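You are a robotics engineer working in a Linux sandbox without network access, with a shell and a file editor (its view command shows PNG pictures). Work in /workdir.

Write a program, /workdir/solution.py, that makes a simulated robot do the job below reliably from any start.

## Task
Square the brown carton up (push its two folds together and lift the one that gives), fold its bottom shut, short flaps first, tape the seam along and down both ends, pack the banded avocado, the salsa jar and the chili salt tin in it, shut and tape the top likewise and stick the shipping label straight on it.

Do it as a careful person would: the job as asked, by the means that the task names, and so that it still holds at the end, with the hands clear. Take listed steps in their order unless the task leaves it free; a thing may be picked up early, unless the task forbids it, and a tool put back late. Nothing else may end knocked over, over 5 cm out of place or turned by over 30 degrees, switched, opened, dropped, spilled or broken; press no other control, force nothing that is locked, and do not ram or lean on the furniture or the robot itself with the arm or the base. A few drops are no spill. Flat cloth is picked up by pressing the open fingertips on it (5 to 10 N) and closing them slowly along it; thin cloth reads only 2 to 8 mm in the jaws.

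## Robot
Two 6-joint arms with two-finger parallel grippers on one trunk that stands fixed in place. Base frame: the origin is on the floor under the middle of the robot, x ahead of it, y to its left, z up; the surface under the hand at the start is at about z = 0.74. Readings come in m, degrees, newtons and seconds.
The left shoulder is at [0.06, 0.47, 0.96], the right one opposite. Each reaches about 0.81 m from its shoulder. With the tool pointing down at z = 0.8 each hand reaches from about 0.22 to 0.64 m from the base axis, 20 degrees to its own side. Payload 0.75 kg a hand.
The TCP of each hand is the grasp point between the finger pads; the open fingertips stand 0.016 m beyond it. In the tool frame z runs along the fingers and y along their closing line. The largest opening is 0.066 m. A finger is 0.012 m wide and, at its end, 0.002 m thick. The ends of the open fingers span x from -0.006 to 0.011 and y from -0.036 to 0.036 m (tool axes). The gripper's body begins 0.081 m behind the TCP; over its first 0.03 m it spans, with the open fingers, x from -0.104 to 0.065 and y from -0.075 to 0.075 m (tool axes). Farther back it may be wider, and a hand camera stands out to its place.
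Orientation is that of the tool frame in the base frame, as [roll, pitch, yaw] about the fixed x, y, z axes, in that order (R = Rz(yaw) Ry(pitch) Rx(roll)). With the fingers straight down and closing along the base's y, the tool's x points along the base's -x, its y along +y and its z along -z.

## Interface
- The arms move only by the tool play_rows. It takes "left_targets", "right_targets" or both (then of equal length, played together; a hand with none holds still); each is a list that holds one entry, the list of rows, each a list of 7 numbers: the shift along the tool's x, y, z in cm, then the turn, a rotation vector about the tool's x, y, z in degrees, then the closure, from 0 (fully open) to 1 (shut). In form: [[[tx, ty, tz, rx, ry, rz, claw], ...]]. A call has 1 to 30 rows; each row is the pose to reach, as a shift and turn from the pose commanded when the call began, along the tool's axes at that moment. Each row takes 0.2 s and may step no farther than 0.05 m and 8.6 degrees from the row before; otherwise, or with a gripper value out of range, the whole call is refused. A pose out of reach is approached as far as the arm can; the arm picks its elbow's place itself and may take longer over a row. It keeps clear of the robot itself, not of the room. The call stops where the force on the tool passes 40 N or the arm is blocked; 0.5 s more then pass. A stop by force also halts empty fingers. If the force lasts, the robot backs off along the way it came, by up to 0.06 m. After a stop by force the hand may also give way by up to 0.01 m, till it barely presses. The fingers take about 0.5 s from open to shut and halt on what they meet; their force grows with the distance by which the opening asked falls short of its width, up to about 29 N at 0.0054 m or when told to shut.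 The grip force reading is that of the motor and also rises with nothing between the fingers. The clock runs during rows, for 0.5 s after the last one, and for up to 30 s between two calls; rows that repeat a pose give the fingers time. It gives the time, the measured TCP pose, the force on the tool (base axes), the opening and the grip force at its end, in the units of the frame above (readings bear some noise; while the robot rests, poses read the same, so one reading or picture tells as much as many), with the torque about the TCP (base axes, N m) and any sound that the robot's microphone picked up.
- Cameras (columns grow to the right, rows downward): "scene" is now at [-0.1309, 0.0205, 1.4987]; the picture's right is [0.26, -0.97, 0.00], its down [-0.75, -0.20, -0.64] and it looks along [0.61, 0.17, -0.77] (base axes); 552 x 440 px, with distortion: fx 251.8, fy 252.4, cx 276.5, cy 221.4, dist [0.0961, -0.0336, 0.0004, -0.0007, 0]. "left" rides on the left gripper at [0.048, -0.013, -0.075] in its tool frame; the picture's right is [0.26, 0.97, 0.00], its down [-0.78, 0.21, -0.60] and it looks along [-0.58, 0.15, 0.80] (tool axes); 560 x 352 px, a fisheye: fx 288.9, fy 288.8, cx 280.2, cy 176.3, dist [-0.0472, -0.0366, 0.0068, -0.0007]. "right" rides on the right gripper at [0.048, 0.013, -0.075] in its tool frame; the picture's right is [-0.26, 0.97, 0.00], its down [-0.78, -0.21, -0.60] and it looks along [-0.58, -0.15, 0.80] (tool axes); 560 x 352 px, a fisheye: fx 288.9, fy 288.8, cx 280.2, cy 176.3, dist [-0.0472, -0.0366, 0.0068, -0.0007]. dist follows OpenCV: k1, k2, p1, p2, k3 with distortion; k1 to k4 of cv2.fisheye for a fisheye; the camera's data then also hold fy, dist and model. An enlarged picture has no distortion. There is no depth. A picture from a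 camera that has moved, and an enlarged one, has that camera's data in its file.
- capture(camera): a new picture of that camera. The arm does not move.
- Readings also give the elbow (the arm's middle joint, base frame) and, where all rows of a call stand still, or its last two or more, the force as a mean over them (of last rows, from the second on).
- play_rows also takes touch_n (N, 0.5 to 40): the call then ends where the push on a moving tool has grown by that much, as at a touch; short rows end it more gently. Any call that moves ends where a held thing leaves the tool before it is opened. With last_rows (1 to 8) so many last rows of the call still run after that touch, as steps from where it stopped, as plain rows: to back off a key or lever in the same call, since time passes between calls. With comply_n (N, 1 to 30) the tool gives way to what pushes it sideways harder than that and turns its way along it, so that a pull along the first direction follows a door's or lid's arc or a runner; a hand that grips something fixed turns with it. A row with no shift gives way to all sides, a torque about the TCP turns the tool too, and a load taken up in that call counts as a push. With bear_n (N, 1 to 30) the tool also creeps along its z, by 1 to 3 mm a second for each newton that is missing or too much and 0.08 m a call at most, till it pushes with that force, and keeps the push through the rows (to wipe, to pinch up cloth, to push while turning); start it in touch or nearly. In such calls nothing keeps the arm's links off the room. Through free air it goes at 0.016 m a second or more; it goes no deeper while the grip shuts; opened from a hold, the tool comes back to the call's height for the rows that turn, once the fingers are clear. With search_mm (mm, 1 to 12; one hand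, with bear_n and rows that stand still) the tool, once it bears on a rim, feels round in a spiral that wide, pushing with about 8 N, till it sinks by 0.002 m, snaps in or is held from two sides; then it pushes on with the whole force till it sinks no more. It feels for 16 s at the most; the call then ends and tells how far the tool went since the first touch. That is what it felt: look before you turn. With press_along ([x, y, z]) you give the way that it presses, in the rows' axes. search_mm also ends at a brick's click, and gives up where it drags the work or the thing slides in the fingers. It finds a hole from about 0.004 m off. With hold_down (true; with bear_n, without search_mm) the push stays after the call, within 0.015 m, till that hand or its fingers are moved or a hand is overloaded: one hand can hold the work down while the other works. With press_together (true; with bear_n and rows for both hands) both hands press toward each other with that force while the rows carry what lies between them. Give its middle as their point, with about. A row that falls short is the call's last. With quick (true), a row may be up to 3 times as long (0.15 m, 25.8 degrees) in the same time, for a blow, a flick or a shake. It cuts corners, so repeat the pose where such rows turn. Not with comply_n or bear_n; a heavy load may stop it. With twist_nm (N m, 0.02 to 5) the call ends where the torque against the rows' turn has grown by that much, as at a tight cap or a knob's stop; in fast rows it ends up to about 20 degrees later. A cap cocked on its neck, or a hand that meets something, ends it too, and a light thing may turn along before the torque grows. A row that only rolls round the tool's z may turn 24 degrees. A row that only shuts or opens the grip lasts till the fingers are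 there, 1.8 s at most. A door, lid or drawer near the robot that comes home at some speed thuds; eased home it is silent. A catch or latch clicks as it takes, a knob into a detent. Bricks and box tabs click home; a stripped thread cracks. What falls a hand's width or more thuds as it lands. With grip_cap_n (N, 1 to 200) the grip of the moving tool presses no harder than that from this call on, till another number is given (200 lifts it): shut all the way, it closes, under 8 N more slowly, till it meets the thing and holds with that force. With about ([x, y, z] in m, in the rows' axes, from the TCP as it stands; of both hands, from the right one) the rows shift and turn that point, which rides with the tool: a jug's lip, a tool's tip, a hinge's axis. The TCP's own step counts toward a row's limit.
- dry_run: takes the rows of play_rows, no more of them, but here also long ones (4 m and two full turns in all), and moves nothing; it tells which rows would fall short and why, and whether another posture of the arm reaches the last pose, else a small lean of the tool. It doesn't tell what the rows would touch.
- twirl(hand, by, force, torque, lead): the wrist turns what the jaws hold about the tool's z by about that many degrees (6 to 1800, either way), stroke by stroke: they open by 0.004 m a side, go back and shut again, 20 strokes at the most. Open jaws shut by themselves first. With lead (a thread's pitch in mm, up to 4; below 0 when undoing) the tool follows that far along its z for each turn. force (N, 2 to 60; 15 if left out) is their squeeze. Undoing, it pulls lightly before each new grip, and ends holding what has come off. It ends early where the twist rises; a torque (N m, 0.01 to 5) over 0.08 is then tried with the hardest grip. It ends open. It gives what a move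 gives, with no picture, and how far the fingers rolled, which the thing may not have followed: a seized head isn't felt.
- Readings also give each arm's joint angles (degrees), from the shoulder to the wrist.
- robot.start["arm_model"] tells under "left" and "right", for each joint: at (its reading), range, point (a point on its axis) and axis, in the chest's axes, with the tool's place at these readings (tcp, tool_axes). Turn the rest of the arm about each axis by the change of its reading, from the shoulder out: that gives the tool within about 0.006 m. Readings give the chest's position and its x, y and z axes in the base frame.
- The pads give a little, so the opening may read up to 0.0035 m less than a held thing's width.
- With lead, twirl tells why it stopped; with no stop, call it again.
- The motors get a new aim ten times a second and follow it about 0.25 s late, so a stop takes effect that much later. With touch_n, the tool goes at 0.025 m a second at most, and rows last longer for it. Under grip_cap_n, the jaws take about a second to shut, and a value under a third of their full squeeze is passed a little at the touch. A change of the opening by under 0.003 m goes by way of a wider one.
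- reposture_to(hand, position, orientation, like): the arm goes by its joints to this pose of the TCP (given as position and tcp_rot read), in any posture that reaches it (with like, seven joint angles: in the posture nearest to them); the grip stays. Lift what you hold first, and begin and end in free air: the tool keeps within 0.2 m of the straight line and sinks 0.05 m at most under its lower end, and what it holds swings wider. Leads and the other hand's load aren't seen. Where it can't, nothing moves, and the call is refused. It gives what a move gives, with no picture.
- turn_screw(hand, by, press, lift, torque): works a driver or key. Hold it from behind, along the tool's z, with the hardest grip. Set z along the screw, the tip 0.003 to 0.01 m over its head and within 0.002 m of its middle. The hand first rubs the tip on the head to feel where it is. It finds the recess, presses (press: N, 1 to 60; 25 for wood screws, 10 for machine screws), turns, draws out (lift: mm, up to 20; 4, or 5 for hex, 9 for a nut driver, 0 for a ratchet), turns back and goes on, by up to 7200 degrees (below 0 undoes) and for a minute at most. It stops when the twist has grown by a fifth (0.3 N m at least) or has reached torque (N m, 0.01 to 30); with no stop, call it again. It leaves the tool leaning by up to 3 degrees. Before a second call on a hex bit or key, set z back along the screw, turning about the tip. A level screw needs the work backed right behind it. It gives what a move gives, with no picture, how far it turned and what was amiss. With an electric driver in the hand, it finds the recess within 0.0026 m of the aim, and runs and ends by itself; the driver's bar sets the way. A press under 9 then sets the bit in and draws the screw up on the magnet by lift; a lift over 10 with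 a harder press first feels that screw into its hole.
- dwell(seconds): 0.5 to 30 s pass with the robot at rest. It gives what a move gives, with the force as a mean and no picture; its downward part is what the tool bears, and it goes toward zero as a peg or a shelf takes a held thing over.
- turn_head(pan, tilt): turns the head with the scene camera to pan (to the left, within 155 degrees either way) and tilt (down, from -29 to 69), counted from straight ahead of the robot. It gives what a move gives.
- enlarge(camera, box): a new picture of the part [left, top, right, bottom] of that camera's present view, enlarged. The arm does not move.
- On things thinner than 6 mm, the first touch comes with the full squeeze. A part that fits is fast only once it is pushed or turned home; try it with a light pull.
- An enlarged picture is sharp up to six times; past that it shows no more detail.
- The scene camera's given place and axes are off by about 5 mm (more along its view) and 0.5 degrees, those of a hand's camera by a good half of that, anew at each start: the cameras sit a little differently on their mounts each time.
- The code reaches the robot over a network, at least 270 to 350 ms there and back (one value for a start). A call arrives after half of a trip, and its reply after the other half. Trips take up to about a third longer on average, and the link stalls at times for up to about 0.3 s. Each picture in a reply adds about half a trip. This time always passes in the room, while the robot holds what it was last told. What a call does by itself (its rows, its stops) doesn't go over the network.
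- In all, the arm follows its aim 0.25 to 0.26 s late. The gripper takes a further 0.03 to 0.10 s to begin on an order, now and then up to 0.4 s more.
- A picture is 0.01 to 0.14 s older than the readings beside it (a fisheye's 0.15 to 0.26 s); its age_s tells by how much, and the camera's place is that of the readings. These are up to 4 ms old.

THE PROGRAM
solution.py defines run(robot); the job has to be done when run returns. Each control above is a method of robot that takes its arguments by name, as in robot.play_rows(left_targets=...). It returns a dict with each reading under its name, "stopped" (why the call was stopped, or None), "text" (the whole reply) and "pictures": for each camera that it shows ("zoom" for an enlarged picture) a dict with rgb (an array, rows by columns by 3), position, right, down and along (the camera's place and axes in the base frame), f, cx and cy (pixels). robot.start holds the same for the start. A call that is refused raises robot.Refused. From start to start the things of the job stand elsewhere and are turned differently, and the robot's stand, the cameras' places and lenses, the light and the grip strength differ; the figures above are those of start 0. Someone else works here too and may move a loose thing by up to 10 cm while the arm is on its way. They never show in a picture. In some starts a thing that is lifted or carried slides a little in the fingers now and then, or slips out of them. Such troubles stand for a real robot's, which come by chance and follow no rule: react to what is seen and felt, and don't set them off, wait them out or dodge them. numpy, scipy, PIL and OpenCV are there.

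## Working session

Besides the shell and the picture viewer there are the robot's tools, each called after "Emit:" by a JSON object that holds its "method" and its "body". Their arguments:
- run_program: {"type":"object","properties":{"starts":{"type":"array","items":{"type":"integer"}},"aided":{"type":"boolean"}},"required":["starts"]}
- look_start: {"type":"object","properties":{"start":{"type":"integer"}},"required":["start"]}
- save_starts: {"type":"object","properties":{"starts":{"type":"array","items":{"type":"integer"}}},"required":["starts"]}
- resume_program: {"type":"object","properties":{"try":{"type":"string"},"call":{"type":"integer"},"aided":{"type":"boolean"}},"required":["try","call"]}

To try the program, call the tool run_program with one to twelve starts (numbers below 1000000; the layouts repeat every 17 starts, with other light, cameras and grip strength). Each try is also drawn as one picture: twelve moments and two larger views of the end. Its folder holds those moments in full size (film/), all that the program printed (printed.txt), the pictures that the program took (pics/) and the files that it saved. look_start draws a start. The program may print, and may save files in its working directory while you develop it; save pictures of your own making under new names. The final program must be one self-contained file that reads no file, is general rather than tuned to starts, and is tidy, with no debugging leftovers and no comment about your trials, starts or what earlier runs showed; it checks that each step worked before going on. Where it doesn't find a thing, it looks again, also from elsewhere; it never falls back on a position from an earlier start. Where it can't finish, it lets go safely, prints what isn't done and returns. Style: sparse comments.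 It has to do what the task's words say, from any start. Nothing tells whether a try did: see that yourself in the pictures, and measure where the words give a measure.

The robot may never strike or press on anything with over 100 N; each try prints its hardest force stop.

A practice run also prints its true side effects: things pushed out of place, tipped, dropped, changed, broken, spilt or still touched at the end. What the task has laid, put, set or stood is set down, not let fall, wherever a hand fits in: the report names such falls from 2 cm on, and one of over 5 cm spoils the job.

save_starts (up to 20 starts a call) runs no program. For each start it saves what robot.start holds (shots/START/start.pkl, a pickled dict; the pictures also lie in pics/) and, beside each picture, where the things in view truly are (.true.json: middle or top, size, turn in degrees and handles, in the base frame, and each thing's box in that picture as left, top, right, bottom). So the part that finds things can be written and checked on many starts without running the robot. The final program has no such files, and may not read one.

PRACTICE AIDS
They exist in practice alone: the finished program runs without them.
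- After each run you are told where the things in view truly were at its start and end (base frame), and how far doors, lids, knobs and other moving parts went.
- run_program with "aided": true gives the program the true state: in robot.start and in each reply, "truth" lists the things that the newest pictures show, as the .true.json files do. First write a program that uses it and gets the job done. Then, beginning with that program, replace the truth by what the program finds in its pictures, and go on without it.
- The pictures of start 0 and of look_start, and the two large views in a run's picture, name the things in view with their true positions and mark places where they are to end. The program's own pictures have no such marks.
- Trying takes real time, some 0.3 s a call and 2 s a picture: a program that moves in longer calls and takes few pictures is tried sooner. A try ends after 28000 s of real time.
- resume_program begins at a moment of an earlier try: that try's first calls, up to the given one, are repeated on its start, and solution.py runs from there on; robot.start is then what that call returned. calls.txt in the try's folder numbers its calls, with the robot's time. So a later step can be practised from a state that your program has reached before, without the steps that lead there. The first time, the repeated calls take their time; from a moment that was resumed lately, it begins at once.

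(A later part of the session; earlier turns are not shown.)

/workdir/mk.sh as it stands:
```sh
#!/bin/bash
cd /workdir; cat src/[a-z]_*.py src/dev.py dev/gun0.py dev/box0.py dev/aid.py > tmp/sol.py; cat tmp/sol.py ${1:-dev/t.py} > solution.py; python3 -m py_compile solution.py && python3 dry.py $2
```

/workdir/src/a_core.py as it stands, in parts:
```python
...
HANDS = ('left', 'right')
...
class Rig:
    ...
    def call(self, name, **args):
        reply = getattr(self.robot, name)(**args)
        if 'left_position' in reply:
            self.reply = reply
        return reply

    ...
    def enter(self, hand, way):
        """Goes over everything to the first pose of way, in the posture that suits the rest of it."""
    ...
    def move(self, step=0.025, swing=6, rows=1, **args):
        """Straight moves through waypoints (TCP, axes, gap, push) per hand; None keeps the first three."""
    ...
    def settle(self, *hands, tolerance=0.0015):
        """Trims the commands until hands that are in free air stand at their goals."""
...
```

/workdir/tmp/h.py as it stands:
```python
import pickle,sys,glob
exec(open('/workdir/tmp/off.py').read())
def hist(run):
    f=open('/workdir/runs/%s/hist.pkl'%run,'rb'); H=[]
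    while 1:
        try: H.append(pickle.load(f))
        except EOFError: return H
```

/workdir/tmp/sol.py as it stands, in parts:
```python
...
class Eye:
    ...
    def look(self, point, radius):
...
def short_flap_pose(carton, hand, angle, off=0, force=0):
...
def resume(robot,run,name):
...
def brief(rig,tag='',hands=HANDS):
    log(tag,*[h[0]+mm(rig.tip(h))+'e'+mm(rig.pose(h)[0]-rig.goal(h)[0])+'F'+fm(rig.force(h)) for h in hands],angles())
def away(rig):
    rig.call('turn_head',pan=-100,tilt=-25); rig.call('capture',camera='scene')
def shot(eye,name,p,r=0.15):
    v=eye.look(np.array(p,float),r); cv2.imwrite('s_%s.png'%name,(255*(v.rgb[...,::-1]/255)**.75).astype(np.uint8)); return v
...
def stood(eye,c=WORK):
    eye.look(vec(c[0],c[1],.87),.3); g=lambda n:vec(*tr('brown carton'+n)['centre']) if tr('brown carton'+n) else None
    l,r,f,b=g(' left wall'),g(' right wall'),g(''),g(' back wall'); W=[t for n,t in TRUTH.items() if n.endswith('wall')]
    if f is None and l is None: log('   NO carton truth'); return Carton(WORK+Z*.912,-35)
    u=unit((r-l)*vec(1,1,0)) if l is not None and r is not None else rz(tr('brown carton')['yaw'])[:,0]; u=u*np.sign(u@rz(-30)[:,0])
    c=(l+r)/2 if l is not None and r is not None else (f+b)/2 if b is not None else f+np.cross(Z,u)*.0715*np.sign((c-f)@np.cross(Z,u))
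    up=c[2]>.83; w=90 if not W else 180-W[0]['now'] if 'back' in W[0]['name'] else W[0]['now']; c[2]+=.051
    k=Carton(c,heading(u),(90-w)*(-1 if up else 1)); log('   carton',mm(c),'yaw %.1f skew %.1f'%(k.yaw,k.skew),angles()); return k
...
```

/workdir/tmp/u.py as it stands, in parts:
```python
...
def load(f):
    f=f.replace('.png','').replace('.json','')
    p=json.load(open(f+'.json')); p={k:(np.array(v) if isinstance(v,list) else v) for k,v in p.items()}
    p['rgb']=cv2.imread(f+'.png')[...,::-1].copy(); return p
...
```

```bash
cd /workdir; cat src/g_tape.py src/h_flip.py src/dev.py dev/gun0.py dev/box0.py dev/aid.py dev/t.py; cat dry.py
```

```text
# ---------------------------------------------------------------- the tape gun

GRIP, ROLLER, ROLLER_RADIUS = vec(-0.056, -0.0175, 0), vec(0.1415, -0.0505, 0), 0.012
GUN_BODY = np.vstack([lattice((-153, -33), (-28, -6), (-18, 18)), lattice((-20, 88), (-47, 62), (-29, 29)),
                      lattice((130, 153), (-62, -25), (-29, 29))])
GUN_HEIGHT = TABLE + 0.029


class Gun:
    """The gun in the right hand; its x runs from the handle to the roller, its z along the roll's axis."""

    def __init__(self, rig):
        self.rig = rig
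        self.seat(tool(0, 50, 180).T, tool(0, 50, 180).T @ -GRIP)

    def seat(self, axes, origin):
        """Takes the gun's axes and origin in the tool frame."""
        self.axes, self.origin, self.roller = axes, origin, origin + axes @ ROLLER

    def carry(self):
        arm = self.rig.arms['right']
        arm.load, arm.lever = (0.3, self.origin + self.axes @ X * 0.02), self.roller
        arm.held = self.origin + GUN_BODY @ self.axes.T

    def pose(self, roller, travel, lean, push=None):
        """The hand's pose with the roller at a place and the handle leaning back from the upright."""
        R = np.c_[-Z, -travel, np.cross(Z, travel)] @ rz(-lean) @ self.axes.T
        return roller - R @ self.roller, R, 0, push


def take_gun(rig, centre, yaw):
    gun, p, R = Gun(rig), centre + rz(yaw) @ GRIP, rz(yaw) @ tool(0, 36, 180)
    rig.enter('right', [(p - R[:, 2] * 0.07, R, JAWS), (p, R)])
    rig.settle('right')
    rig.move(right=(p, R), step=0.01)
    rig.move(right=(None, None, 0), rows=5)
    rig.move(right=(), rows=2)
    gun.carry()
    rig.move(right=(p + Z * 0.06, rz(yaw) @ gun.axes.T), step=0.01)
    return gun


def put_gun_down(rig, gun, centre, yaw):
    p, R = centre - rz(yaw) @ gun.axes.T @ gun.origin, rz(yaw) @ tool(0, 38, 180)
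    rig.enter('right', [(p + Z * 0.07, rz(yaw) @ gun.axes.T), (p, R)])
    rig.move(right=(p + Z * 0.02, R), step=0.008)
    arm = rig.arms['right']
    arm.load, arm.lever, arm.held = (0, np.zeros(3)), TIP, np.zeros((0, 3))
    rig.move(right=(p, R, None, -Z), step=0.004)
    rig.move(right=(None, None, JAWS), rows=4)
    rig.shift('right', -R[:, 2] * 0.07)
    rig.rise('right')


def tape_pose(gun, carton, along, up, lean, onward=0, down=0):
    """The roller's axis by along and up from the middle of the shut top, pushed toward the near end and down."""
    return gun.pose(carton.at(along, 0, CARD + up), -carton.u, lean, -carton.u * onward - Z * down)


END = LENGTH / 2 + CARD


def tape_way(gun, carton):
    r, F = ROLLER_RADIUS, 8
    wall = END + r
    stages = ([(wall + 0.025, 0.04, 15), (wall + 0.025, -0.055, 15)],
              [(wall, -0.055, 15, F)],
              [(wall, -0.004, 15, F), (wall - 0.002, r + 0.002, 15, 2), (END - 0.008, r + 0.003, 12)],
              [(END - 0.01, r, 12, 0, F), (-0.01, r, 0, 1, F)],
              [(0.03 - END, r, -35, 0, F)],
              [(0.012 - END, r, -55, 0, F), (-END, r, -60, 0, 4), (-wall, 0.008, -66, 0, 1),
               (-wall - 0.003, -0.009, -66, 0, 1)],
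              [(-wall, -0.007, -66, -F, 1), (-wall, -0.056, -66, -F, 1)],
              [(-wall, -0.06, -38, -F, 1)],
              [(-wall - 0.035, -0.06, -38), (-wall - 0.035, 0.04, -30)])
    return [[tape_pose(gun, carton, *step) for step in stage] for stage in stages]


def steady_pose(carton, over=0, force=0):
    return at_tip(carton.at(0.005, 0.04, CARD + over), tool(carton.yaw - 62, 60, -90), 0, -Z * force)


# ---------------------------------------------------------------- turning the carton

HALF_WIDTH, HALF_DEPTH = WIDTH / 2 + CARD, WALL / 2


def resting_height(angle, foot=HALF_DEPTH + FLAP):
    """Height of the walls' middle when the carton leans by angle from standing on an end that is foot below."""
    return TABLE + foot * cos(angle) + HALF_WIDTH * sin(angle)


def carried(grasp, frames):
    """The hand's poses while the thing that it holds goes through the frames (origin, axes)."""
    (p, R), (c0, M0) = grasp[:2], frames[0]
    return [(c + M @ M0.T @ (p - c0), M @ M0.T @ R) for c, M in frames]


def pinch(rig, hand):
    rig.move(**{hand: (None, None, 0)}, rows=5)
    rig.move(**{hand: ()}, rows=2)
    return rig.gap(hand)


def lay_way(carton, place):
    start = carton.at(0, 0, -HALF_DEPTH)
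    grasp = at_tip(carton.at(END - 0.025, -WIDTH / 2 - 0.0015) * vec(1, 1, 0) + Z * (TABLE + 0.022),
                   tool(carton.yaw + 180, 57))
    frames = [(start, rz(carton.yaw))]
    for angle, part in ((4, 0), (12, 0.3), (25, 0.6), (45, 0.85), (60, 1), (75, 1), (90, 1)):
        c = (start + (place - start) * part) * vec(1, 1, 0) + Z * (resting_height(angle) + 0.012)
        frames.append((c, rz(carton.yaw + (-90 - carton.yaw) * part) @ turn(-X * angle)))
    return carried(grasp, frames)


def lay_on_side(rig, carton, place):
    """Takes the upturned carton by the end of a long flap on which it stands, and lays it down, mouth to the robot."""
    way = lay_way(carton, place)
    p, R = way[0]
    rig.enter('left', [steady_pose(carton, 0.02)])
    rig.move(left=steady_pose(carton, 0, 12), step=0.006)
    rig.enter('right', [(p + carton.u * 0.045, R, 0.024)] + way)
    rig.settle('right')
    rig.move(right=(p, R, None, -carton.u * 3), step=0.006)
    gap = pinch(rig, 'right')
    rig.park('left')
    return way, gap


def stand_way(centre, yaw, place, foot):
    """For the carton on its side: takes the upper flap that points to the robot and swings it upright."""
    u, v = rz(yaw)[:, 0], rz(yaw)[:, 1]
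    hinge, way = centre - v * HALF_DEPTH + Z * (HALF_WIDTH - 0.002), []
    for angle in range(0, 91, 15):
        part, swing = min(1, angle / 30), rz((WORK_YAW - yaw) * max(0, angle - 30) / 60)
        c = (centre + (place - centre) * part) * vec(1, 1, 0) + Z * (resting_height(90 - angle, foot) + 0.02 * part)
        R = tool(yaw + 90, 66 * (1 - angle / 90), -90)
        way.append(at_tip(c + swing @ (turn(-u * angle) @ (hinge - centre) - R[:, 2] * 0.025), swing @ R)[:2])
    return way


WORK_YAW = -30


def stand_up(rig, centre, yaw, place, foot):
    way = stand_way(centre, yaw, place, foot)
    p, R = way[0]
    rig.enter('right', [(p - rz(yaw)[:, 1] * 0.065 - Z * 0.004, R, JAWS)] + way)
    rig.move(right=(p - Z * 0.004,))
    rig.move(right=(p, R, 0), rows=5)
    rig.move(right=(), rows=2)
    rig.move(right=way[1:])
    rig.shift('right', -Z * 0.017, step=0.004)
    rig.move(right=(None, None, 0.03), rows=4)
    rig.shift('right', Z * 0.06)

# ================= development only
import pickle, os, copy
np.set_printoptions(precision=4,suppress=True,linewidth=170)
LOG=open('log.txt','w') if os.environ.get('OFFLINE') is None else None
def fm(v,n=0,k=1): return '('+','.join('%.*f'%(n,x*k) for x in v)+')'
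def mm(v): return fm(v,0,1000)
def log(*a): print(*a,file=LOG,flush=True)
DRY=False; TRUTH={}; SNAP=[]; MEM={}; NCALL=[0]
_call=Rig.call
def call(self,name,**args):
    r=_call(self,name,**args); NCALL[0]+=1
    if 'truth' in r:
        [TRUTH.pop(k) for k in list(TRUTH) if 'carton' in k]; TRUTH.update({t['name']:t for t in r['truth']})
    t=[l[:220] for l in r['text'].split('\n') if l.strip() and not l.startswith(('left_','right_','time','chest','head','right joints','left joints')) and 'truth' not in l and not l.startswith('stops so far')]
    if t and name not in('enlarge','capture'): log('   #%d'%NCALL[0],*t[:3])
    if 'left_position' in r: pickle.dump((name,args,{k:v for k,v in r.items() if k not in('pictures',)},{h:(a.q,a.aim,a.drag,a.trim,a.push,a.offset) for h,a in self.arms.items()}),open('hist.pkl','ab'))
    return r
Rig.call=call
def mark(name,rig,eye,*more):
    "state for resuming after the call just made"
    st={k:v for k,v in rig.__dict__.items() if k!='robot'}; st['reply']={k:v for k,v in rig.reply.items() if k!='pictures'}; st['arms']={h:dict(a.__dict__) for h,a in rig.arms.items()}
    pickle.dump((st,eye.correction,eye.whole,[{k:v for k,v in m.__dict__.items() if k not in('rig','eye')} for m in more],NCALL[0],dict(TRUTH)),open('mark_%s.pkl'%name,'wb'))
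    log('MARK',name,'call',NCALL[0],'t',rig.reply['time_s'])
def resume(robot,run,name):
    st,corr,whole,more,n,T=pickle.load(open('/workdir/runs/%s/mark_%s.pkl'%(run,name),'rb'))
    rig=Rig.__new__(Rig); A={h:Arm(h) for h in HANDS}
    for h in HANDS: A[h].__dict__.update(st['arms'][h])
    rig.robot=robot; rig.ceiling=.84; rig.__dict__.update(st); rig.arms=A; eye=Eye.__new__(Eye); eye.rig=rig; eye.correction=corr; eye.whole=whole; NCALL[0]=n
    f='/workdir/runs/030_%s/D.pkl'%run.split('_')[1]
    if os.path.exists(f): TRUTH.update({k:v for k,v in pickle.load(open(f,'rb'))[1].items() if 'carton' not in k})
    TRUTH.update(T)
    return rig,eye,more
def tr(n): return TRUTH.get(n)
def angles():
    s=''
    for n,t in TRUTH.items():
        if n=='brown carton': s='C%s y%.0f t%.0f'%(mm(t['centre']),t['yaw'],t['tilt'])+s
        elif n.endswith('wall'):
            if 'w=' not in s: s+=' w=%.0f'%(180-t['now'] if 'back' in n else t['now'])
        elif n.endswith('flap') and abs(t['now'])>1.5: s+=' %s%s=%.0f'%(n.split()[2][0].replace('b','k'),n.split()[3][0],t['now'])
    return s
def brief(rig,tag='',hands=HANDS):
    log(tag,*[h[0]+mm(rig.tip(h))+'e'+mm(rig.pose(h)[0]-rig.goal(h)[0])+'F'+fm(rig.force(h)) for h in hands],angles())
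def away(rig):
    rig.call('turn_head',pan=-100,tilt=-25); rig.call('capture',camera='scene')
def shot(eye,name,p,r=0.15):
    v=eye.look(np.array(p,float),r); cv2.imwrite('s_%s.png'%name,(255*(v.rgb[...,::-1]/255)**.75).astype(np.uint8)); return v
def handshot(rig,h,name):
    p=rig.call('capture',camera=h)['pictures'][h]; cv2.imwrite('s_%s.png'%name,p['rgb'][...,::-1]); return p
def begin(robot):
    rig=Rig(robot)
    for h in HANDS: rig.reposture(h,*PARK[h])
    eye=Eye(rig); calibrate(rig,eye); log([a.offset.round(1) for a in rig.arms.values()],eye.correction); eye.look(vec(.42,-.12,.76),.5); mark('cal',rig,eye); return rig,eye
def guntrue(R0):
    t=tr('red tape gun'); c=vec(*t['centre']); h=vec(*t['handles'][0])-c
    def f(v):
        R=turn(v)@R0
        return np.r_[(R@vec(-0.093,-0.0175,0)-h)*1000,np.degrees(np.arccos(min(1,R[2,2])))-t['tilt'],v*.05]
    return c,turn(least_squares(f,np.zeros(3)).x)@R0
def gunlog(rig,gun,tag,k=None):
    p,R=rig.pose('right'); RG=R@gun.axes; x=(); f=(lambda P:mm(P)) if k is None else (lambda P:mm((P-k.centre-Z*CARD)@np.c_[k.u,k.n,Z]))
    if tr('red tape gun') and not DRY:
        c,Rt=guntrue(RG); x=('true',f(c+Rt@ROLLER),'dR',fm(rotvec(RG.T@Rt)),'grip',mm(Rt.T@(p-c)))
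    log(tag,'goal',f(rig.goal('right')[0]+rig.goal('right')[1]@gun.roller),'est',f(p+R@gun.roller),*x,'F',fm(rig.force('right')),'g%.1f'%(rig.gap('right')*1000),angles())
def gunfix(rig,gun):
    if DRY: return
    p,R=rig.pose('right'); c,Rt=guntrue(R@gun.axes); gun.seat(R.T@Rt,R.T@(c-p)); gun.carry(); log('   hold',fm(gun.axes.T[:,2],2),'beta %.0f'%np.degrees(np.arcsin(gun.axes.T[0,2])))
def savegun(gun,n='G'): pickle.dump((gun.axes,gun.origin),open(n+'.pkl','wb'))
def loadgun(rig,run,n='G'): g=Gun(rig); g.seat(*pickle.load(open('/workdir/runs/%s/%s.pkl'%(run,n),'rb'))); return g
def boxtrue(rig,eye,p):
    eye.look(vec(*p),.3)
    W=[tr('brown carton %s wall'%n) for n in('left','right','back')]
    log('  truth',*[(n[13:],t['centre'],t.get('pivot'),t.get('axis'),t.get('now')) for n,t in TRUTH.items() if n.startswith('brown carton') and 'pivot' in t and ('bottom' in n)])
def carry(rig,frames,B0,squeeze=6,**kw):
    c0,R0=B0; way={}
    for h,s in zip(HANDS,(1,-1)):
        p,R=rig.goal(h); way[h]=[(c+Rb@R0.T@(p-c0),Rb@R0.T@R,None,Rb[:,0]*s*squeeze) for c,Rb in frames]
    return rig.move(**way,**kw)
def clampway(h,frames,point,floor=.82,angles=(0,15,30,45,60,75,90),verbose=0):
    s=1 if h=='left' else -1; c0,R0=frames[0]; u=R0[:,0]; out=[]
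    for a in angles:
      for tilt in (50,60,70,80):
        for roll in (0,180):
            R=turn(u*a)@tool(heading(u*s),tilt,roll); g=at_tip(point,R)
            way=[(g[0]-s*u*.03+Z*.05,R)]+[(c+M@R0.T@(g[0]-c0),M@R0.T@R) for c,M in frames]
            low=min(hand_points(*w)[:len(HAND_BODY),2].min() for w in way)-floor
            q,m=posture(h,way); out.append((min(m,low*1000+5),m,low,a,tilt,roll,way))
    out.sort(key=lambda o:-o[0])
    if verbose: [print(h,fm(o[:2]),'%.3f'%o[2],o[3:6]) for o in out[:6]]
    return out[0][-1]
def truebox():
    "centre, axes (u,v,n) from the truth"
    g=lambda n:vec(*tr('brown carton '+n)['centre'])
    l,r=g('left wall'),g('right wall'); c=(l+r)/2; u=unit(r-l)
    v=unit(g('left wall')-vec(*tr('brown carton left bottom flap')['pivot'])) if tr('brown carton left bottom flap') else None
    return c,u,v
def tb(tag):
    try: c,u,v=truebox(); log('   ',tag,'c',mm(c),'u',fm(u,2),'v',fm(v,2),angles())
    except Exception as e: log('   ',tag,'no truth',e,angles())
WORK=vec(.41,-.17,0)
def stood(eye,c=WORK):
    eye.look(vec(c[0],c[1],.87),.3); g=lambda n:vec(*tr('brown carton'+n)['centre']) if tr('brown carton'+n) else None
    l,r,f,b=g(' left wall'),g(' right wall'),g(''),g(' back wall'); W=[t for n,t in TRUTH.items() if n.endswith('wall')]
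    if f is None and l is None: log('   NO carton truth'); return Carton(WORK+Z*.912,-35)
    u=unit((r-l)*vec(1,1,0)) if l is not None and r is not None else rz(tr('brown carton')['yaw'])[:,0]; u=u*np.sign(u@rz(-30)[:,0])
    c=(l+r)/2 if l is not None and r is not None else (f+b)/2 if b is not None else f+np.cross(Z,u)*.0715*np.sign((c-f)@np.cross(Z,u))
    up=c[2]>.83; w=90 if not W else 180-W[0]['now'] if 'back' in W[0]['name'] else W[0]['now']; c[2]+=.051
    k=Carton(c,heading(u),(90-w)*(-1 if up else 1)); log('   carton',mm(c),'yaw %.1f skew %.1f'%(k.yaw,k.skew),angles()); return k
def wallshots(rig,eye,k,n):
    R=tool(k.yaw+150,35); way=[at_tip(k.at(.17,-.03,.0),R,JAWS)]
    R=max((tool(k.yaw+150,35,r) for r in(0,180)),key=lambda R:posture('right',[at_tip(k.at(.17,-.03,0),R)])[1]+(R[2,0]<0)*10)
    rig.enter('right',[at_tip(k.at(.17,-.03,.0),R,JAWS)]); handshot(rig,'right',n+'far'); rig.park('right'); shot(eye,n+'near',k.at(-.04,0,-.02),.13)
def lying(eye,c=WORK):
    eye.look(vec(c[0],c[1],.8),.3); g=lambda n:vec(*tr('brown carton'+n)['centre']) if tr('brown carton'+n) else None
    l,r=g(' left wall'),g(' right wall')
    if DRY or l is None or r is None: log('   NO lying truth',angles()); return vec(c[0],c[1],TABLE+HALF_WIDTH),-90
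    u=unit((r-l)*vec(1,1,0)); u*=np.sign(-u[1]); log('   lying',mm((l+r)/2),heading(u),angles()); return (l+r)/2,heading(u)
def run(robot):
    rig,eye,_=resume(robot,'059_start0','taped'); k=stood(eye); place=vec(.41,-.19,0)
    way,gap=lay_on_side(rig,k,place); shot(eye,'0',k.at(0,0,-.09),.17); brief(rig,gap,['right']); handshot(rig,'right','0h')
    for i in(2,4,6):
        rig.move(right=way[i-1:i+1],step=.015,swing=4); shot(eye,'%d'%i,place+Z*.84,.2); brief(rig,i,['right'])
    rig.move(right=way[7],step=.015,swing=4); rig.shift('right',-Z*.012,step=.004); shot(eye,'7',place+Z*.84,.2); brief(rig,'dn',['right'])
    rig.move(right=(None,None,.02),rows=4); rig.shift('right',-Y*.05,step=.01); rig.ceiling=.9; rig.rise('right')
    c,yaw=lying(eye,place); mark('side',rig,eye)
    stand_up(rig,c,yaw,WORK,HALF_DEPTH+CARD); rig.ceiling=.93; rig.park('right'); shot(eye,'8',WORK+Z*.84,.2); stood(eye); mark('upright',rig,eye)
    away(rig)
"kinematic dry run of solution.py: ideal arms, truth frozen"
import os,sys,shutil; shutil.rmtree('/tmp/dry',ignore_errors=True); os.makedirs('/tmp/dry'); src=open('/workdir/solution.py').read(); os.chdir('/tmp/dry')
exec(compile(src,'/workdir/solution.py','exec'))
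class Robot:
    class Refused(Exception): pass
def fake(self,name,**a):
    r=dict(self.reply); r.update(stopped=None,text=''); r.pop('truth',None); NCALL[0]+=1
    for h in HANDS:
        arm=self.arms[h]; T=a.get(h+'_targets')
        if T:
            last=np.zeros(7)
            for t in np.array(T[0]):
                if norm(t[:3]-last[:3])>5 or norm(rotvec(turn(last[3:6]).T@turn(t[3:6])))>8.6: log('!! STEP',h,NCALL[0],t-last)
                last=t
            if not in_range(arm.q): log('!! RANGE',h,NCALL[0],arm.q)
        if T or a.get('hand')==h:
            q=arm.q-arm.offset; p,R,_=forward(h,q)
            r[h+'_position']=p; r[h+'_tcp_rot']=Rotation.from_matrix(R).as_euler('xyz',degrees=True); r[h+'_joint angles']=np.insert(q,2,0); r[h+'_finger_gap']=arm.jaws
    self.reply=r
    if name in('enlarge','capture'):
        d=dict(rgb=np.zeros((20,20,3),np.uint8),f=1,cx=0,cy=0,right=X,down=Y,along=Z,position=Z*2); return dict(r,pictures={k:d for k in('zoom','scene','left','right')})
    return r
_enter=Rig.enter
def enter(self,h,way):
    W=[self.raised(h,*way[0][:2])]+way; q,m=posture(h,W,self.arms[h].q); st=max(stretch(h,*w[:2]) for w in way)
    log('!!' if m<8 or st>.59 else '  ','enter',h,'margin %.0f stretch %.3f'%(m,st),'q',fm(q) if q is not None else None)
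    if m<8:
        for w in W: q=inverse(h,*w[:2],q); log('!!     %.3f'%stretch(h,*w[:2]),fm(q) if q is not None else None)
    return _enter(self,h,way)
Rig.enter=enter
DRY=True; Rig.call=fake; Rig.feel=lambda *a,**k:True
try: run(Robot())
except Failed as e: print('FAILED',e)
finally: print(*[l for l in open('log.txt') if '!!' in l or len(sys.argv)>1][:40],'calls',NCALL[0])
```

```bash
cd /workdir; sed -n '/^def run/,$p' runs/031_start0/solution.py; grep -n HEEL runs/031_start0/solution.py | head -3; sed -n '/^def run/,$p' runs/032_start0/solution.py; cat runs/031_start0/log.txt | cut -c1-200 | tail -30;  cat runs/032_start0/log.txt | cut -c1-200 | tail -30; sed -n '/^def run/,$p' runs/057_start0/solution.py
```

```text
def run(robot):
    rig,eye,_=resume(robot,'030_start0','cal')
    C=tr('brown carton'); c=vec(*C['centre'][:2],TABLE); yaw=C['yaw']; u=rz(yaw)[:,0]
    RL,RR=tool(yaw,21),tool(yaw+180,35,90); a,b=c-0.1*u,c+0.24*u
    eye.look(c,.35)
    rig.reposture('left',*at_tip(a-.02*u+Z*.12,RL)[:2]); rig.reposture('right',*at_tip(b+.015*u+Z*.12,RR)[:2])
    rig.move(left=at_tip(a-.017*u+Z*.04,RL),right=at_tip(b+.015*u+Z*.05,RR,.011))
    rig.move(left=at_tip(a-.017*u+Z*.014,RL),right=at_tip(b+.015*u+Z*.016,RR),step=.01); brief(rig,'lo')
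    log(rig.feel('right',-Z,2,.03),rig.feel('left',-Z,2,.03)); brief(rig,'down')
    rig.shift('left',u*.012,step=.004); rig.move(left=(rig.pose('left')[0],None,None,-Z*20)); brief(rig,'anchor')
    log(rig.feel('right',-u,4,.08,step=.012,lag=.02)); 
    P=rig.goal('right')[0]; brief(rig,'in')
    rig.move(right=(None,None,None,-Z*2-u*14)); brief(rig,'push')
    shot(eye,'0l',a,.06); shot(eye,'0r',b,.06); eye.look(c,.35)
    p=rig.pose('right')[0]; P=P+u*((p-P)@u)
    for h in (.0,.005,.010,.02):
        rig.move(right=(P+Z*h,None,None,-u*14+Z*1),step=.003); brief(rig,'lift')
    if tr('brown carton left wall')['now']<4 and 0: return
    H=P-u*.14; p,R=rig.goal('left'); L=p+R@HEEL
    for w in (15,30,45,60,72,82):
        r=u*cos(w)+Z*sin(w); d=unit(u*.2+r*.14); F=np.interp(w,(15,45,90),(13,11,7))
        s=u*np.interp(w,(30,72),(0,.06)); R=tool(yaw,max(21,w-38))
        rig.move(right=(H+r*.14+s,None,None,-d*F-r*2),left=(L+s-R@HEEL,R,None,-Z*20 if w<40 else -Z*5+u*7),step=.008); brief(rig,w)
    shot(eye,'a',c+Z*.08,.25); MEM.update(H=H+s,u=u,c=c); pickle.dump(MEM,open('H.pkl','wb')); mark('w82',rig,eye)
    away(rig)
500:HEEL=vec(0.0091,0,0.0163)
519:    H=P-u*.14; p,R=rig.goal('left'); L=p+R@HEEL
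523:        rig.move(right=(H+r*.14+s,None,None,-d*F-r*2),left=(L+s-R@HEEL,R,None,-Z*20 if w<40 else -Z*5+u*7),step=.008); brief(rig,w)
def run(robot):
    rig,eye,_=resume(robot,'031_start0','w82'); M=pickle.load(open('/workdir/runs/031_start0/H.pkl','rb')); u,c=M['u'],M['c']
    eye.look(c,.35); brief(rig,'go')
    P=rig.pose('right')[0]; H=P-Z*.14
    rig.move(right=(P,None,None,-Z*14-u*5),rows=3); brief(rig,'press')
    rig.shift('left',-u*.01+Z*.005); brief(rig,'off')
    rig.shift('left',[-u*.03+Z*.12][0]); rig.shift('left',-u*.15+Z*.08); brief(rig,'off')
    for w in (100,110,120,130):
        r=u*cos(w)+Z*sin(w); t=-u*sin(w)+Z*cos(w)
        rig.move(right=(H+r*.14,None,None,-r*np.interp(w,(90,130),(14,8))+t*5),step=.008); brief(rig,w)
    shot(eye,'a',c+Z*.08,.25)
    for w in (120,110,100,90,80):
        r=u*cos(w)+Z*sin(w); t=-u*sin(w)+Z*cos(w)
        rig.move(right=(H+r*.142,None,None,-r*1),step=.008); brief(rig,w)
    rig.shift('right',u*.03+Z*.05); brief(rig,'free')
    rig.call('dwell',seconds=10); shot(eye,'b',c+Z*.08,.25); brief(rig,'10s')
    mark('sq',rig,eye)
    away(rig)
lo l(361,53,752)e(0,1,-2)F(1,-0,3) r(368,-320,757)e(0,0,1)F(-7,-1,8) C(363,-65,742) y-89 t0 w=2
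True True
down l(360,53,744)e(-1,1,-0)F(1,-0,10) r(366,-319,750)e(-2,1,1)F(5,0,-3) C(363,-65,742) y-89 t0 w=2
anchor l(367,46,744)e(1,1,-0)F(2,-3,25) r(365,-319,751)e(-2,1,1)F(4,1,-2) C(363,-65,742) y-89 t0 w=2
True
in l(367,47,744)e(1,2,-0)F(2,-1,26) r(369,-293,752)e(2,-1,2)F(8,-2,-5) C(364,-58,746) y-90 t2 w=2
push l(367,47,744)e(1,2,-0)F(2,-1,27) r(370,-292,754)e(3,0,4)F(-6,-15,8) C(364,-58,746) y-90 t1 w=2
lift l(367,47,744)e(1,2,-0)F(0,-1,27) r(370,-292,754)e(3,1,4)F(-2,-15,-2) C(365,-58,746) y-90 t1 w=2
lift l(367,47,744)e(1,2,-0)F(0,0,28) r(369,-292,758)e(2,0,3)F(8,-11,-7) C(364,-58,747) y-90 t1 w=2
lift l(367,47,744)e(1,2,-0)F(1,-1,28) r(368,-292,762)e(1,1,2)F(6,-11,-8) C(364,-58,747) y-90 t1 w=4
lift l(367,47,744)e(1,2,-0)F(1,-0,26) r(368,-291,772)e(1,1,2)F(8,-12,-7) C(364,-58,748) y-90 t1 w=7
15 l(367,47,744)e(1,2,-0)F(1,-0,27) r(368,-287,786)e(1,0,0)F(-0,-13,-6) C(364,-58,746) y-90 t2 w=16
30 l(367,47,744)e(1,2,-0)F(1,-1,25) r(369,-273,822)e(3,0,2)F(-1,-13,-2) C(364,-58,745) y-90 t2 w=33
   #73 stops so far: 1, the hardest at 41 N stopped in row 3 (left hand): the force on the tool passed its limit at 41 N (the readings are from after the stop); the commanded pose is now the measured 
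45 l(369,46,744)e(0,0,0)F(5,-4,3) r(369,-271,834)e(0,0,0)F(1,-2,4) C(366,-60,747) y-91 t1 w=35
   #74 stops so far: 1, the hardest at 41 N
60 l(366,3,746)e(-1,1,1)F(-5,14,2) r(368,-258,877)e(1,7,6)F(-0,-5,2) C(364,-103,744) y-90 t1 w=67
   #75 stops so far: 1, the hardest at 41 N
72 l(363,-16,746)e(-4,-1,1)F(2,3,2) r(365,-246,887)e(-2,9,4)F(-0,-3,1) C(361,-122,745) y-90 t2 w=80
   #76 stops so far: 1, the hardest at 41 N
82 l(361,-19,749)e(-7,-5,3)F(1,1,2) r(364,-222,890)e(-2,10,2)F(-3,-4,6) C(359,-124,747) y-90 t3 w=92
MARK w82 call 77 t 110.2
   #78 stops so far: 1, the hardest at 41 N
go l(361,-19,749)e(-7,-5,3)F(1,1,2) r(364,-222,890)e(-2,10,2)F(-3,-4,6) C(359,-124,747) y-89 t3 w=92
press l(360,-19,748)e(-7,-5,2)F(1,1,2) r(364,-218,890)e(-0,5,-0)F(1,-0,16) C(359,-124,747) y-89 t3 w=94
off l(355,-15,755)e(-12,-11,4)F(6,-7,-7) r(364,-217,890)e(-0,5,-0)F(1,-1,16) C(358,-124,742) y-89 t0 w=91
off l(352,169,955)e(-12,-7,3)F(7,-5,-2) r(363,-217,890)e(-0,5,-0)F(2,-1,16) C(358,-124,742) y-89 t0 w=91
100 l(351,169,955)e(-13,-6,3)F(7,-4,-2) r(361,-191,888)e(-2,7,-0)F(-3,-2,10) C(358,-124,742) y-89 t0 w=102
110 l(351,169,955)e(-13,-6,3)F(6,-5,-2) r(360,-168,881)e(-2,7,-1)F(-4,-2,9) C(358,-124,742) y-89 t0 w=112
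120 l(351,169,955)e(-13,-6,3)F(4,-3,-2) r(360,-147,870)e(-2,6,-1)F(-3,0,9) C(358,-124,742) y-89 t0 w=121
130 l(351,170,955)e(-13,-6,3)F(4,-3,-2) r(360,-133,851)e(-2,-1,-6)F(-6,-6,6) C(358,-137,742) y-90 t0 w=135
120 l(350,170,955)e(-13,-6,3)F(4,-2,-2) r(362,-149,873)e(-0,2,-0)F(7,6,-4) C(360,-125,742) y-89 t0 w=121
110 l(350,170,955)e(-14,-6,3)F(4,-3,-1) r(363,-172,883)e(-0,2,-1)F(7,5,-4) C(360,-125,742) y-89 t0 w=110
100 l(350,170,955)e(-14,-6,3)F(3,-1,-2) r(362,-195,889)e(-1,3,-1)F(8,5,-4) C(360,-125,742) y-89 t0 w=101
90 l(350,170,955)e(-14,-6,4)F(4,-2,-2) r(363,-219,892)e(-1,3,0)F(8,4,-4) C(360,-125,742) y-89 t0 w=90
80 l(350,170,955)e(-14,-5,4)F(3,-2,-2) r(363,-244,891)e(-1,3,1)F(8,4,-2) C(360,-125,742) y-89 t0 w=83
free l(350,170,955)e(-14,-5,4)F(2,-2,-2) r(364,-273,941)e(-0,4,1)F(0,0,-7) C(360,-125,742) y-89 t0 w=83
10s l(350,170,955)e(-14,-5,4)F(2,-1,-2) r(366,-273,943)e(1,4,3)F(4,1,-3) C(360,-125,742) y-89 t0 w=83
MARK sq call 95 t 146.9
def run(robot):
    rig,eye,_=resume(robot,'055_start0','over'); k=stood(eye); gun=loadgun(rig,'055_start0'); savegun(gun)
    def look(n,pic=True,P=None):
        p,R=rig.pose('right')
        shot(eye,n,p+R@gun.roller if P is None else P,.11) if pic else None
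        eye.look(k.centre+Z*.05,.3); gunlog(rig,gun,n,k)
    W=tape_way(gun,k); log(posture('right',sum(W,[]),rig.arms['right'].q))
    for i,w in enumerate(W):
        if i==4:
            rig.move(left=[(rig.goal('left')[0]+Z*.03,),(rig.goal('left')[0]+Z*.04+k.n*.2,)])
        for part in ([w] if i not in(5,6) else [[x] for x in w]):
            rig.move(right=part,step=.02 if i in(0,8) else .008,swing=4)
            if i>2: look('1%d'%i,False)
        if i==4:
            p,R,*_=steady_pose(k,.025); rig.move(left=[(p-R[:,2]*vec(1,1,0)*.12+Z*.02,R,0),(p,R)]); rig.move(left=steady_pose(k,0,20),step=.006); brief(rig,'steady',['left']); mark('steady',rig,eye)
    rig.shift('left',Z*.05); rig.park('left')
    put_gun_down(rig,gun,vec(.467,-.441,GUN_HEIGHT),-10); 
    rig.park('right'); shot(eye,'near',k.at(-.04,0,-.02),.13); stood(eye); mark('taped',rig,eye)
    away(rig)
```

View /workdir/tmp/lay.png

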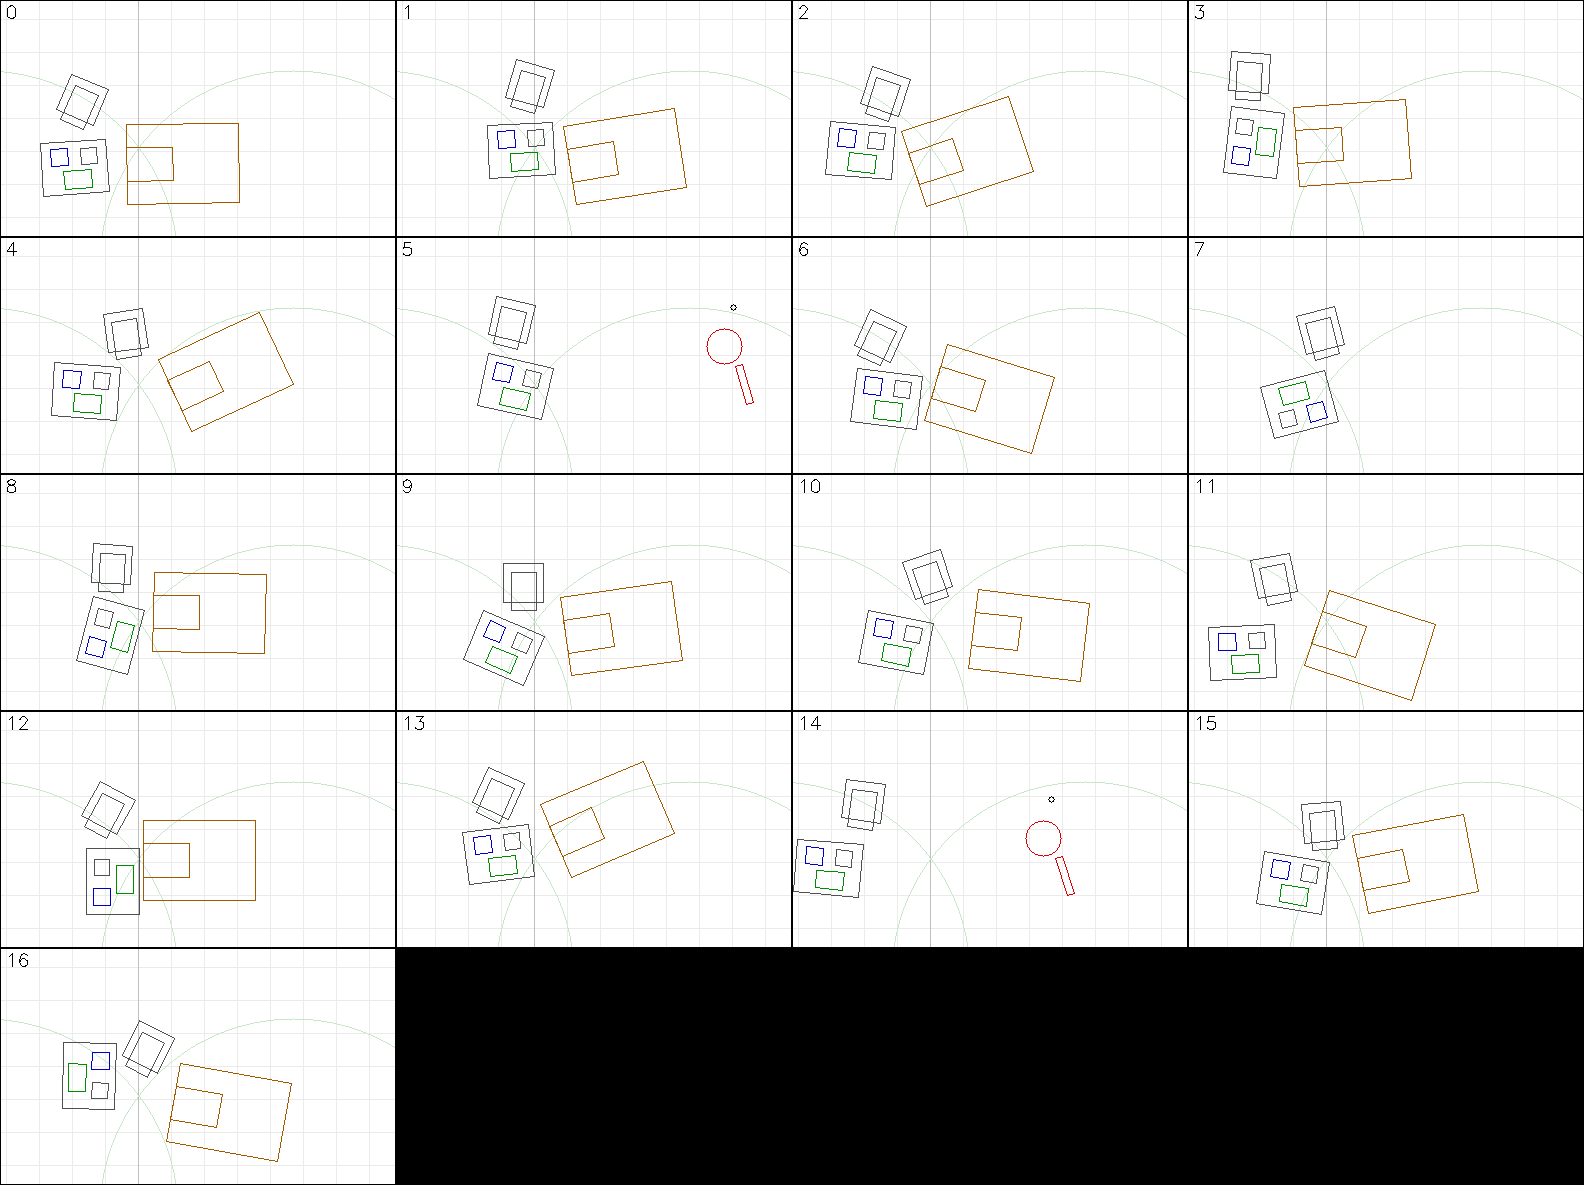

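```bash
cd /workdir; cat tmp/off.py tmp/u2.py; ls shots/0 shots/0/pics; python3 -c "
import json
for t in json.load(open('shots/0/pics/000_scene.true.json')): print({k:v for k,v in t.items() if k!='box'})
" | cut -c1-330
```

```text
import os; os.environ['OFFLINE']='1'
exec(open('/workdir/tmp/sol.py').read())
def dense_finger():
    L=((-1.5,9.1,.7,16.3),(-6.5,11.4,7.5,2),(-11.6,13.6,14,-12),(-19,20,18,-30),(-26,26,22,-48),(-26,26,24,-68)); P=[]
    for a,b in zip(L,L[1:]):
        for t in np.linspace(0,1,5):
            x0,x1,y,z=np.array(a)*(1-t)+np.array(b)*t
            P+=[(x,yy,z) for x in np.linspace(x0,x1,4) for yy in(0,y)]
    return np.array(P)/1000
DF=dense_finger()
def fingers(p,R,gap=0):
    f=DF+Y*gap/2; return p+np.vstack([f,f*vec(1,-1,1)])@R.T
def body(p,R): return p+HAND_BODY@R.T
def blocks(k,ang):
    B={}
    for n in('near','far','left','right'):
        h,i=k.hinge(n); w=np.cross(Z,i); L=WIDTH if n in('near','far') else LENGTH+.006; a=ang.get(n,0)
        B[n+' wall']=Block(h-i*.0015-Z*.05,np.c_[i,w,Z],(.003,L,.1))
        r=i*sin(a)+Z*cos(a); B[n]=Block(h+r*.035-np.cross(w,r)*.0015,np.c_[np.cross(w,r),w,r],(.003,L,.07))
    return B
def clear(pts,B): 
    d={n:b.distance(pts).min() for n,b in B.items()}; n=min(d,key=d.get); return d[n],n
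exec(open('/workdir/tmp/h.py').read())
import json
def view(f,corr=np.zeros(6)):
    d=json.load(open(f[:-4]+'.json')); d=d.get('camera',d); d['rgb']=cv2.imread(f)[...,::-1]; return View(d,corr)
def corr(run):
    return pickle.load(open(sorted(glob.glob('/workdir/runs/%s/mark_*.pkl'%run))[0],'rb'))[1]
def rectify(v,o,ax,ay,w,h,s=2000):
    g=np.stack(np.meshgrid(np.arange(-w/2,w/2,1/s),np.arange(-h/2,h/2,1/s)),-1); return sample(v.rgb,v.project(o+g[...,:1]*ax+g[...,1:]*ay))
def save(im,n='m'): cv2.imwrite('/workdir/tmp/%s.png'%n,(255*(np.clip(im[...,::-1],0,255)/255)**.75).astype(np.uint8))
shots/0:
pics
start.pkl

shots/0/pics:
000_left.json
000_left.png
000_left.true.json
000_right.json
000_right.png
000_right.true.json
000_scene.json
000_scene.png
000_scene.true.jsonTraceback (most recent call last):
  File "<string>", line 3, in <module>
    for t in json.load(open('shots/0/pics/000_scene.true.json')): print({k:v for k,v in t.items() if k!='box'})
                                                                                        ^^^^^^^
AttributeError: 'str' object has no attribute 'items'
```

```bash
cd /workdir; python3 -c "
import json
for t in json.load(open('shots/0/pics/000_scene.true.json'))['things']: print({k:v for k,v in t.items() if k!='box'})
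" | cut -c1-300; ls runs/061_start0 runs/061_start0/film | head -50
```

```text
{'name': 'brown carton', 'centre': [0.363, -0.065, 0.742], 'size': [0.2, 0.101, 0.004], 'yaw': -89.0, 'tilt': 0, 'foot_top_z': [0.74, 0.743]}
{'name': 'banded avocado', 'centre': [0.316, 0.183, 0.772], 'size': [0.083, 0.054, 0.054], 'yaw': -86.0, 'tilt': 0, 'foot_top_z': [0.745, 0.799]}
{'name': 'brown carton inside', 'top': [0.318, -0.066, 0.813], 'size': [0.188, 0.128], 'yaw': -89.0}
{'name': 'salsa jar', 'centre': [0.383, 0.24, 0.778], 'size': [0.052, 0.052, 0.066], 'yaw': -86.0, 'tilt': 0, 'foot_top_z': [0.745, 0.811]}
{'name': 'chili salt tin', 'centre': [0.388, 0.15, 0.761], 'size': [0.048, 0.048, 0.032], 'yaw': -86.0, 'tilt': 0, 'foot_top_z': [0.745, 0.777]}
{'name': 'shipping label', 'centre': [0.534, 0.18, 0.815], 'size': [0.076, 0.114, 0.0], 'yaw': -113.0, 'tilt': 0, 'foot_top_z': [0.814, 0.816]}
{'name': 'brown carton left wall', 'centre': [0.362, -0.035, 0.748], 'moves': 'turns', 'axis': [-1.0, -0.02, 0.0], 'pivot': [0.363, -0.105, 0.749], 'now': 2.0, 'shut_open': [90.0, 0.0]}
{'name': 'brown carton left bottom flap', 'centre': [0.279, -0.037, 0.748], 'handles': [[0.253, -0.06, 0.749]], 'moves': 'turns', 'axis': [0.02, -1.0, 0.03], 'pivot': [0.315, -0.036, 0.748], 'now': 0.0, 'shut_open': [90.0, 0.0]}
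{'name': 'brown carton front bottom flap', 'centre': [0.276, -0.067, 0.742], 'handles': [[0.248, -0.036, 0.742]], 'moves': 'turns', 'axis': [-0.02, 1.0, 0.0], 'pivot': [0.312, -0.067, 0.742], 'now': 0.0, 'shut_open': [90.0, 0.0]}
{'name': 'brown carton left top flap', 'centre': [0.444, -0.033, 0.748], 'handles': [[0.472, -0.033, 0.748]], 'moves': 'turns', 'axis': [-0.02, 1.0, -0.03], 'pivot': [0.409, -0.034, 0.748], 'now': 0.0, 'shut_open': [90.0, 0.0]}
{'name': 'brown carton front top flap', 'centre': [0.449, -0.063, 0.742], 'handles': [[0.476, -0.063, 0.742]], 'moves': 'turns', 'axis': [0.02, -1.0, 0.0], 'pivot': [0.413, -0.064, 0.742], 'now': 0.0, 'shut_open': [90.0, 0.0]}
{'name': 'brown carton back wall', 'centre': [0.366, -0.205, 0.751], 'moves': 'turns', 'axis': [-1.0, -0.02, 0.0], 'pivot': [0.368, -0.305, 0.749], 'now': 178.0, 'shut_open': [90.0, 0.0]}
{'name': 'brown carton back bottom flap', 'centre': [0.279, -0.207, 0.751], 'handles': [[0.253, -0.24, 0.751]], 'moves': 'turns', 'axis': [0.02, -1.0, 0.0], 'pivot': [0.315, -0.206, 0.751], 'now': 0.0, 'shut_open': [90.0, 0.0]}
{'name': 'brown carton back top flap', 'centre': [0.452, -0.203, 0.751], 'handles': [[0.479, -0.203, 0.751]], 'moves': 'turns', 'axis': [-0.02, 1.0, 0.0], 'pivot': [0.416, -0.204, 0.751], 'now': 0.0, 'shut_open': [90.0, 0.0]}
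{'name': 'goods tray', 'centre': [0.352, 0.193, 0.746], 'size': [0.2, 0.16, 0.013], 'yaw': -86.0, 'tilt': 0, 'foot_top_z': [0.74, 0.753]}
{'name': 'label feeder', 'centre': [0.558, 0.17, 0.777], 'size': [0.12, 0.118, 0.075], 'yaw': -113.0, 'tilt': 0, 'foot_top_z': [0.74, 0.815]}
runs/061_start0:
calls.txt
film
film.png
hist.pkl
log.txt
mark_side.pkl
mark_upright.pkl
pics
printed.txt
s_0.png
s_0h.png
s_2.png
s_4.png
s_6.png
s_7.png
s_8.png
solution.py

runs/061_start0/film:
00_503s.png
01_503s.png
02_531s.png
03_531s.png
04_559s.png
05_559s.png
06_590s.png
07_590s.png
08_603s.png
09_603s.png
10_603s.png
11_603s.png
```

View /workdir/runs/061_start0/s_8.png

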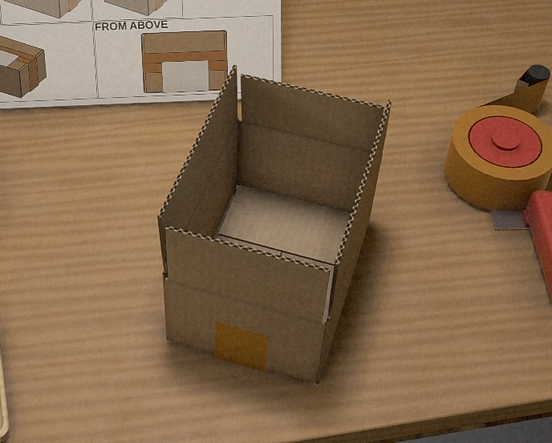

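```bash
cd /workdir; cat > dev/t.py <<'E'
def run(robot):
    rig,eye,_=resume(robot,'061_start0','upright'); k=stood(eye)
    for h in HANDS:
        rig.enter(h, [short_flap_pose(k, h, 10, 0.02)] + [short_flap_pose(k, h, a) for a in (60, 110)])
    rig.settle(*HANDS); eye.look(k.centre,.3); brief(rig,'pre')
    for i,T in enumerate((0,1,1,2)):
        rig.move(**{h: [short_flap_pose(k, h, a, 0, min(4, a / 20)) for a in np.linspace(20 if i==0 else 60,110,6)] for h in HANDS}, step=0.008); brief(rig,'in')
        for _ in range(T): rig.call('dwell', seconds=30)
        if i==0: shot(eye,'0',k.centre,.2)
        rig.move(**{h: [short_flap_pose(k, h, a, 0.004) for a in (95,70,45)] for h in HANDS}, step=0.01); eye.look(k.centre,.3); brief(rig,'out')
    rig.call('dwell', seconds=30); brief(rig,'later')
    away(rig)
E
./mk.sh
```

```text
calls 339
```

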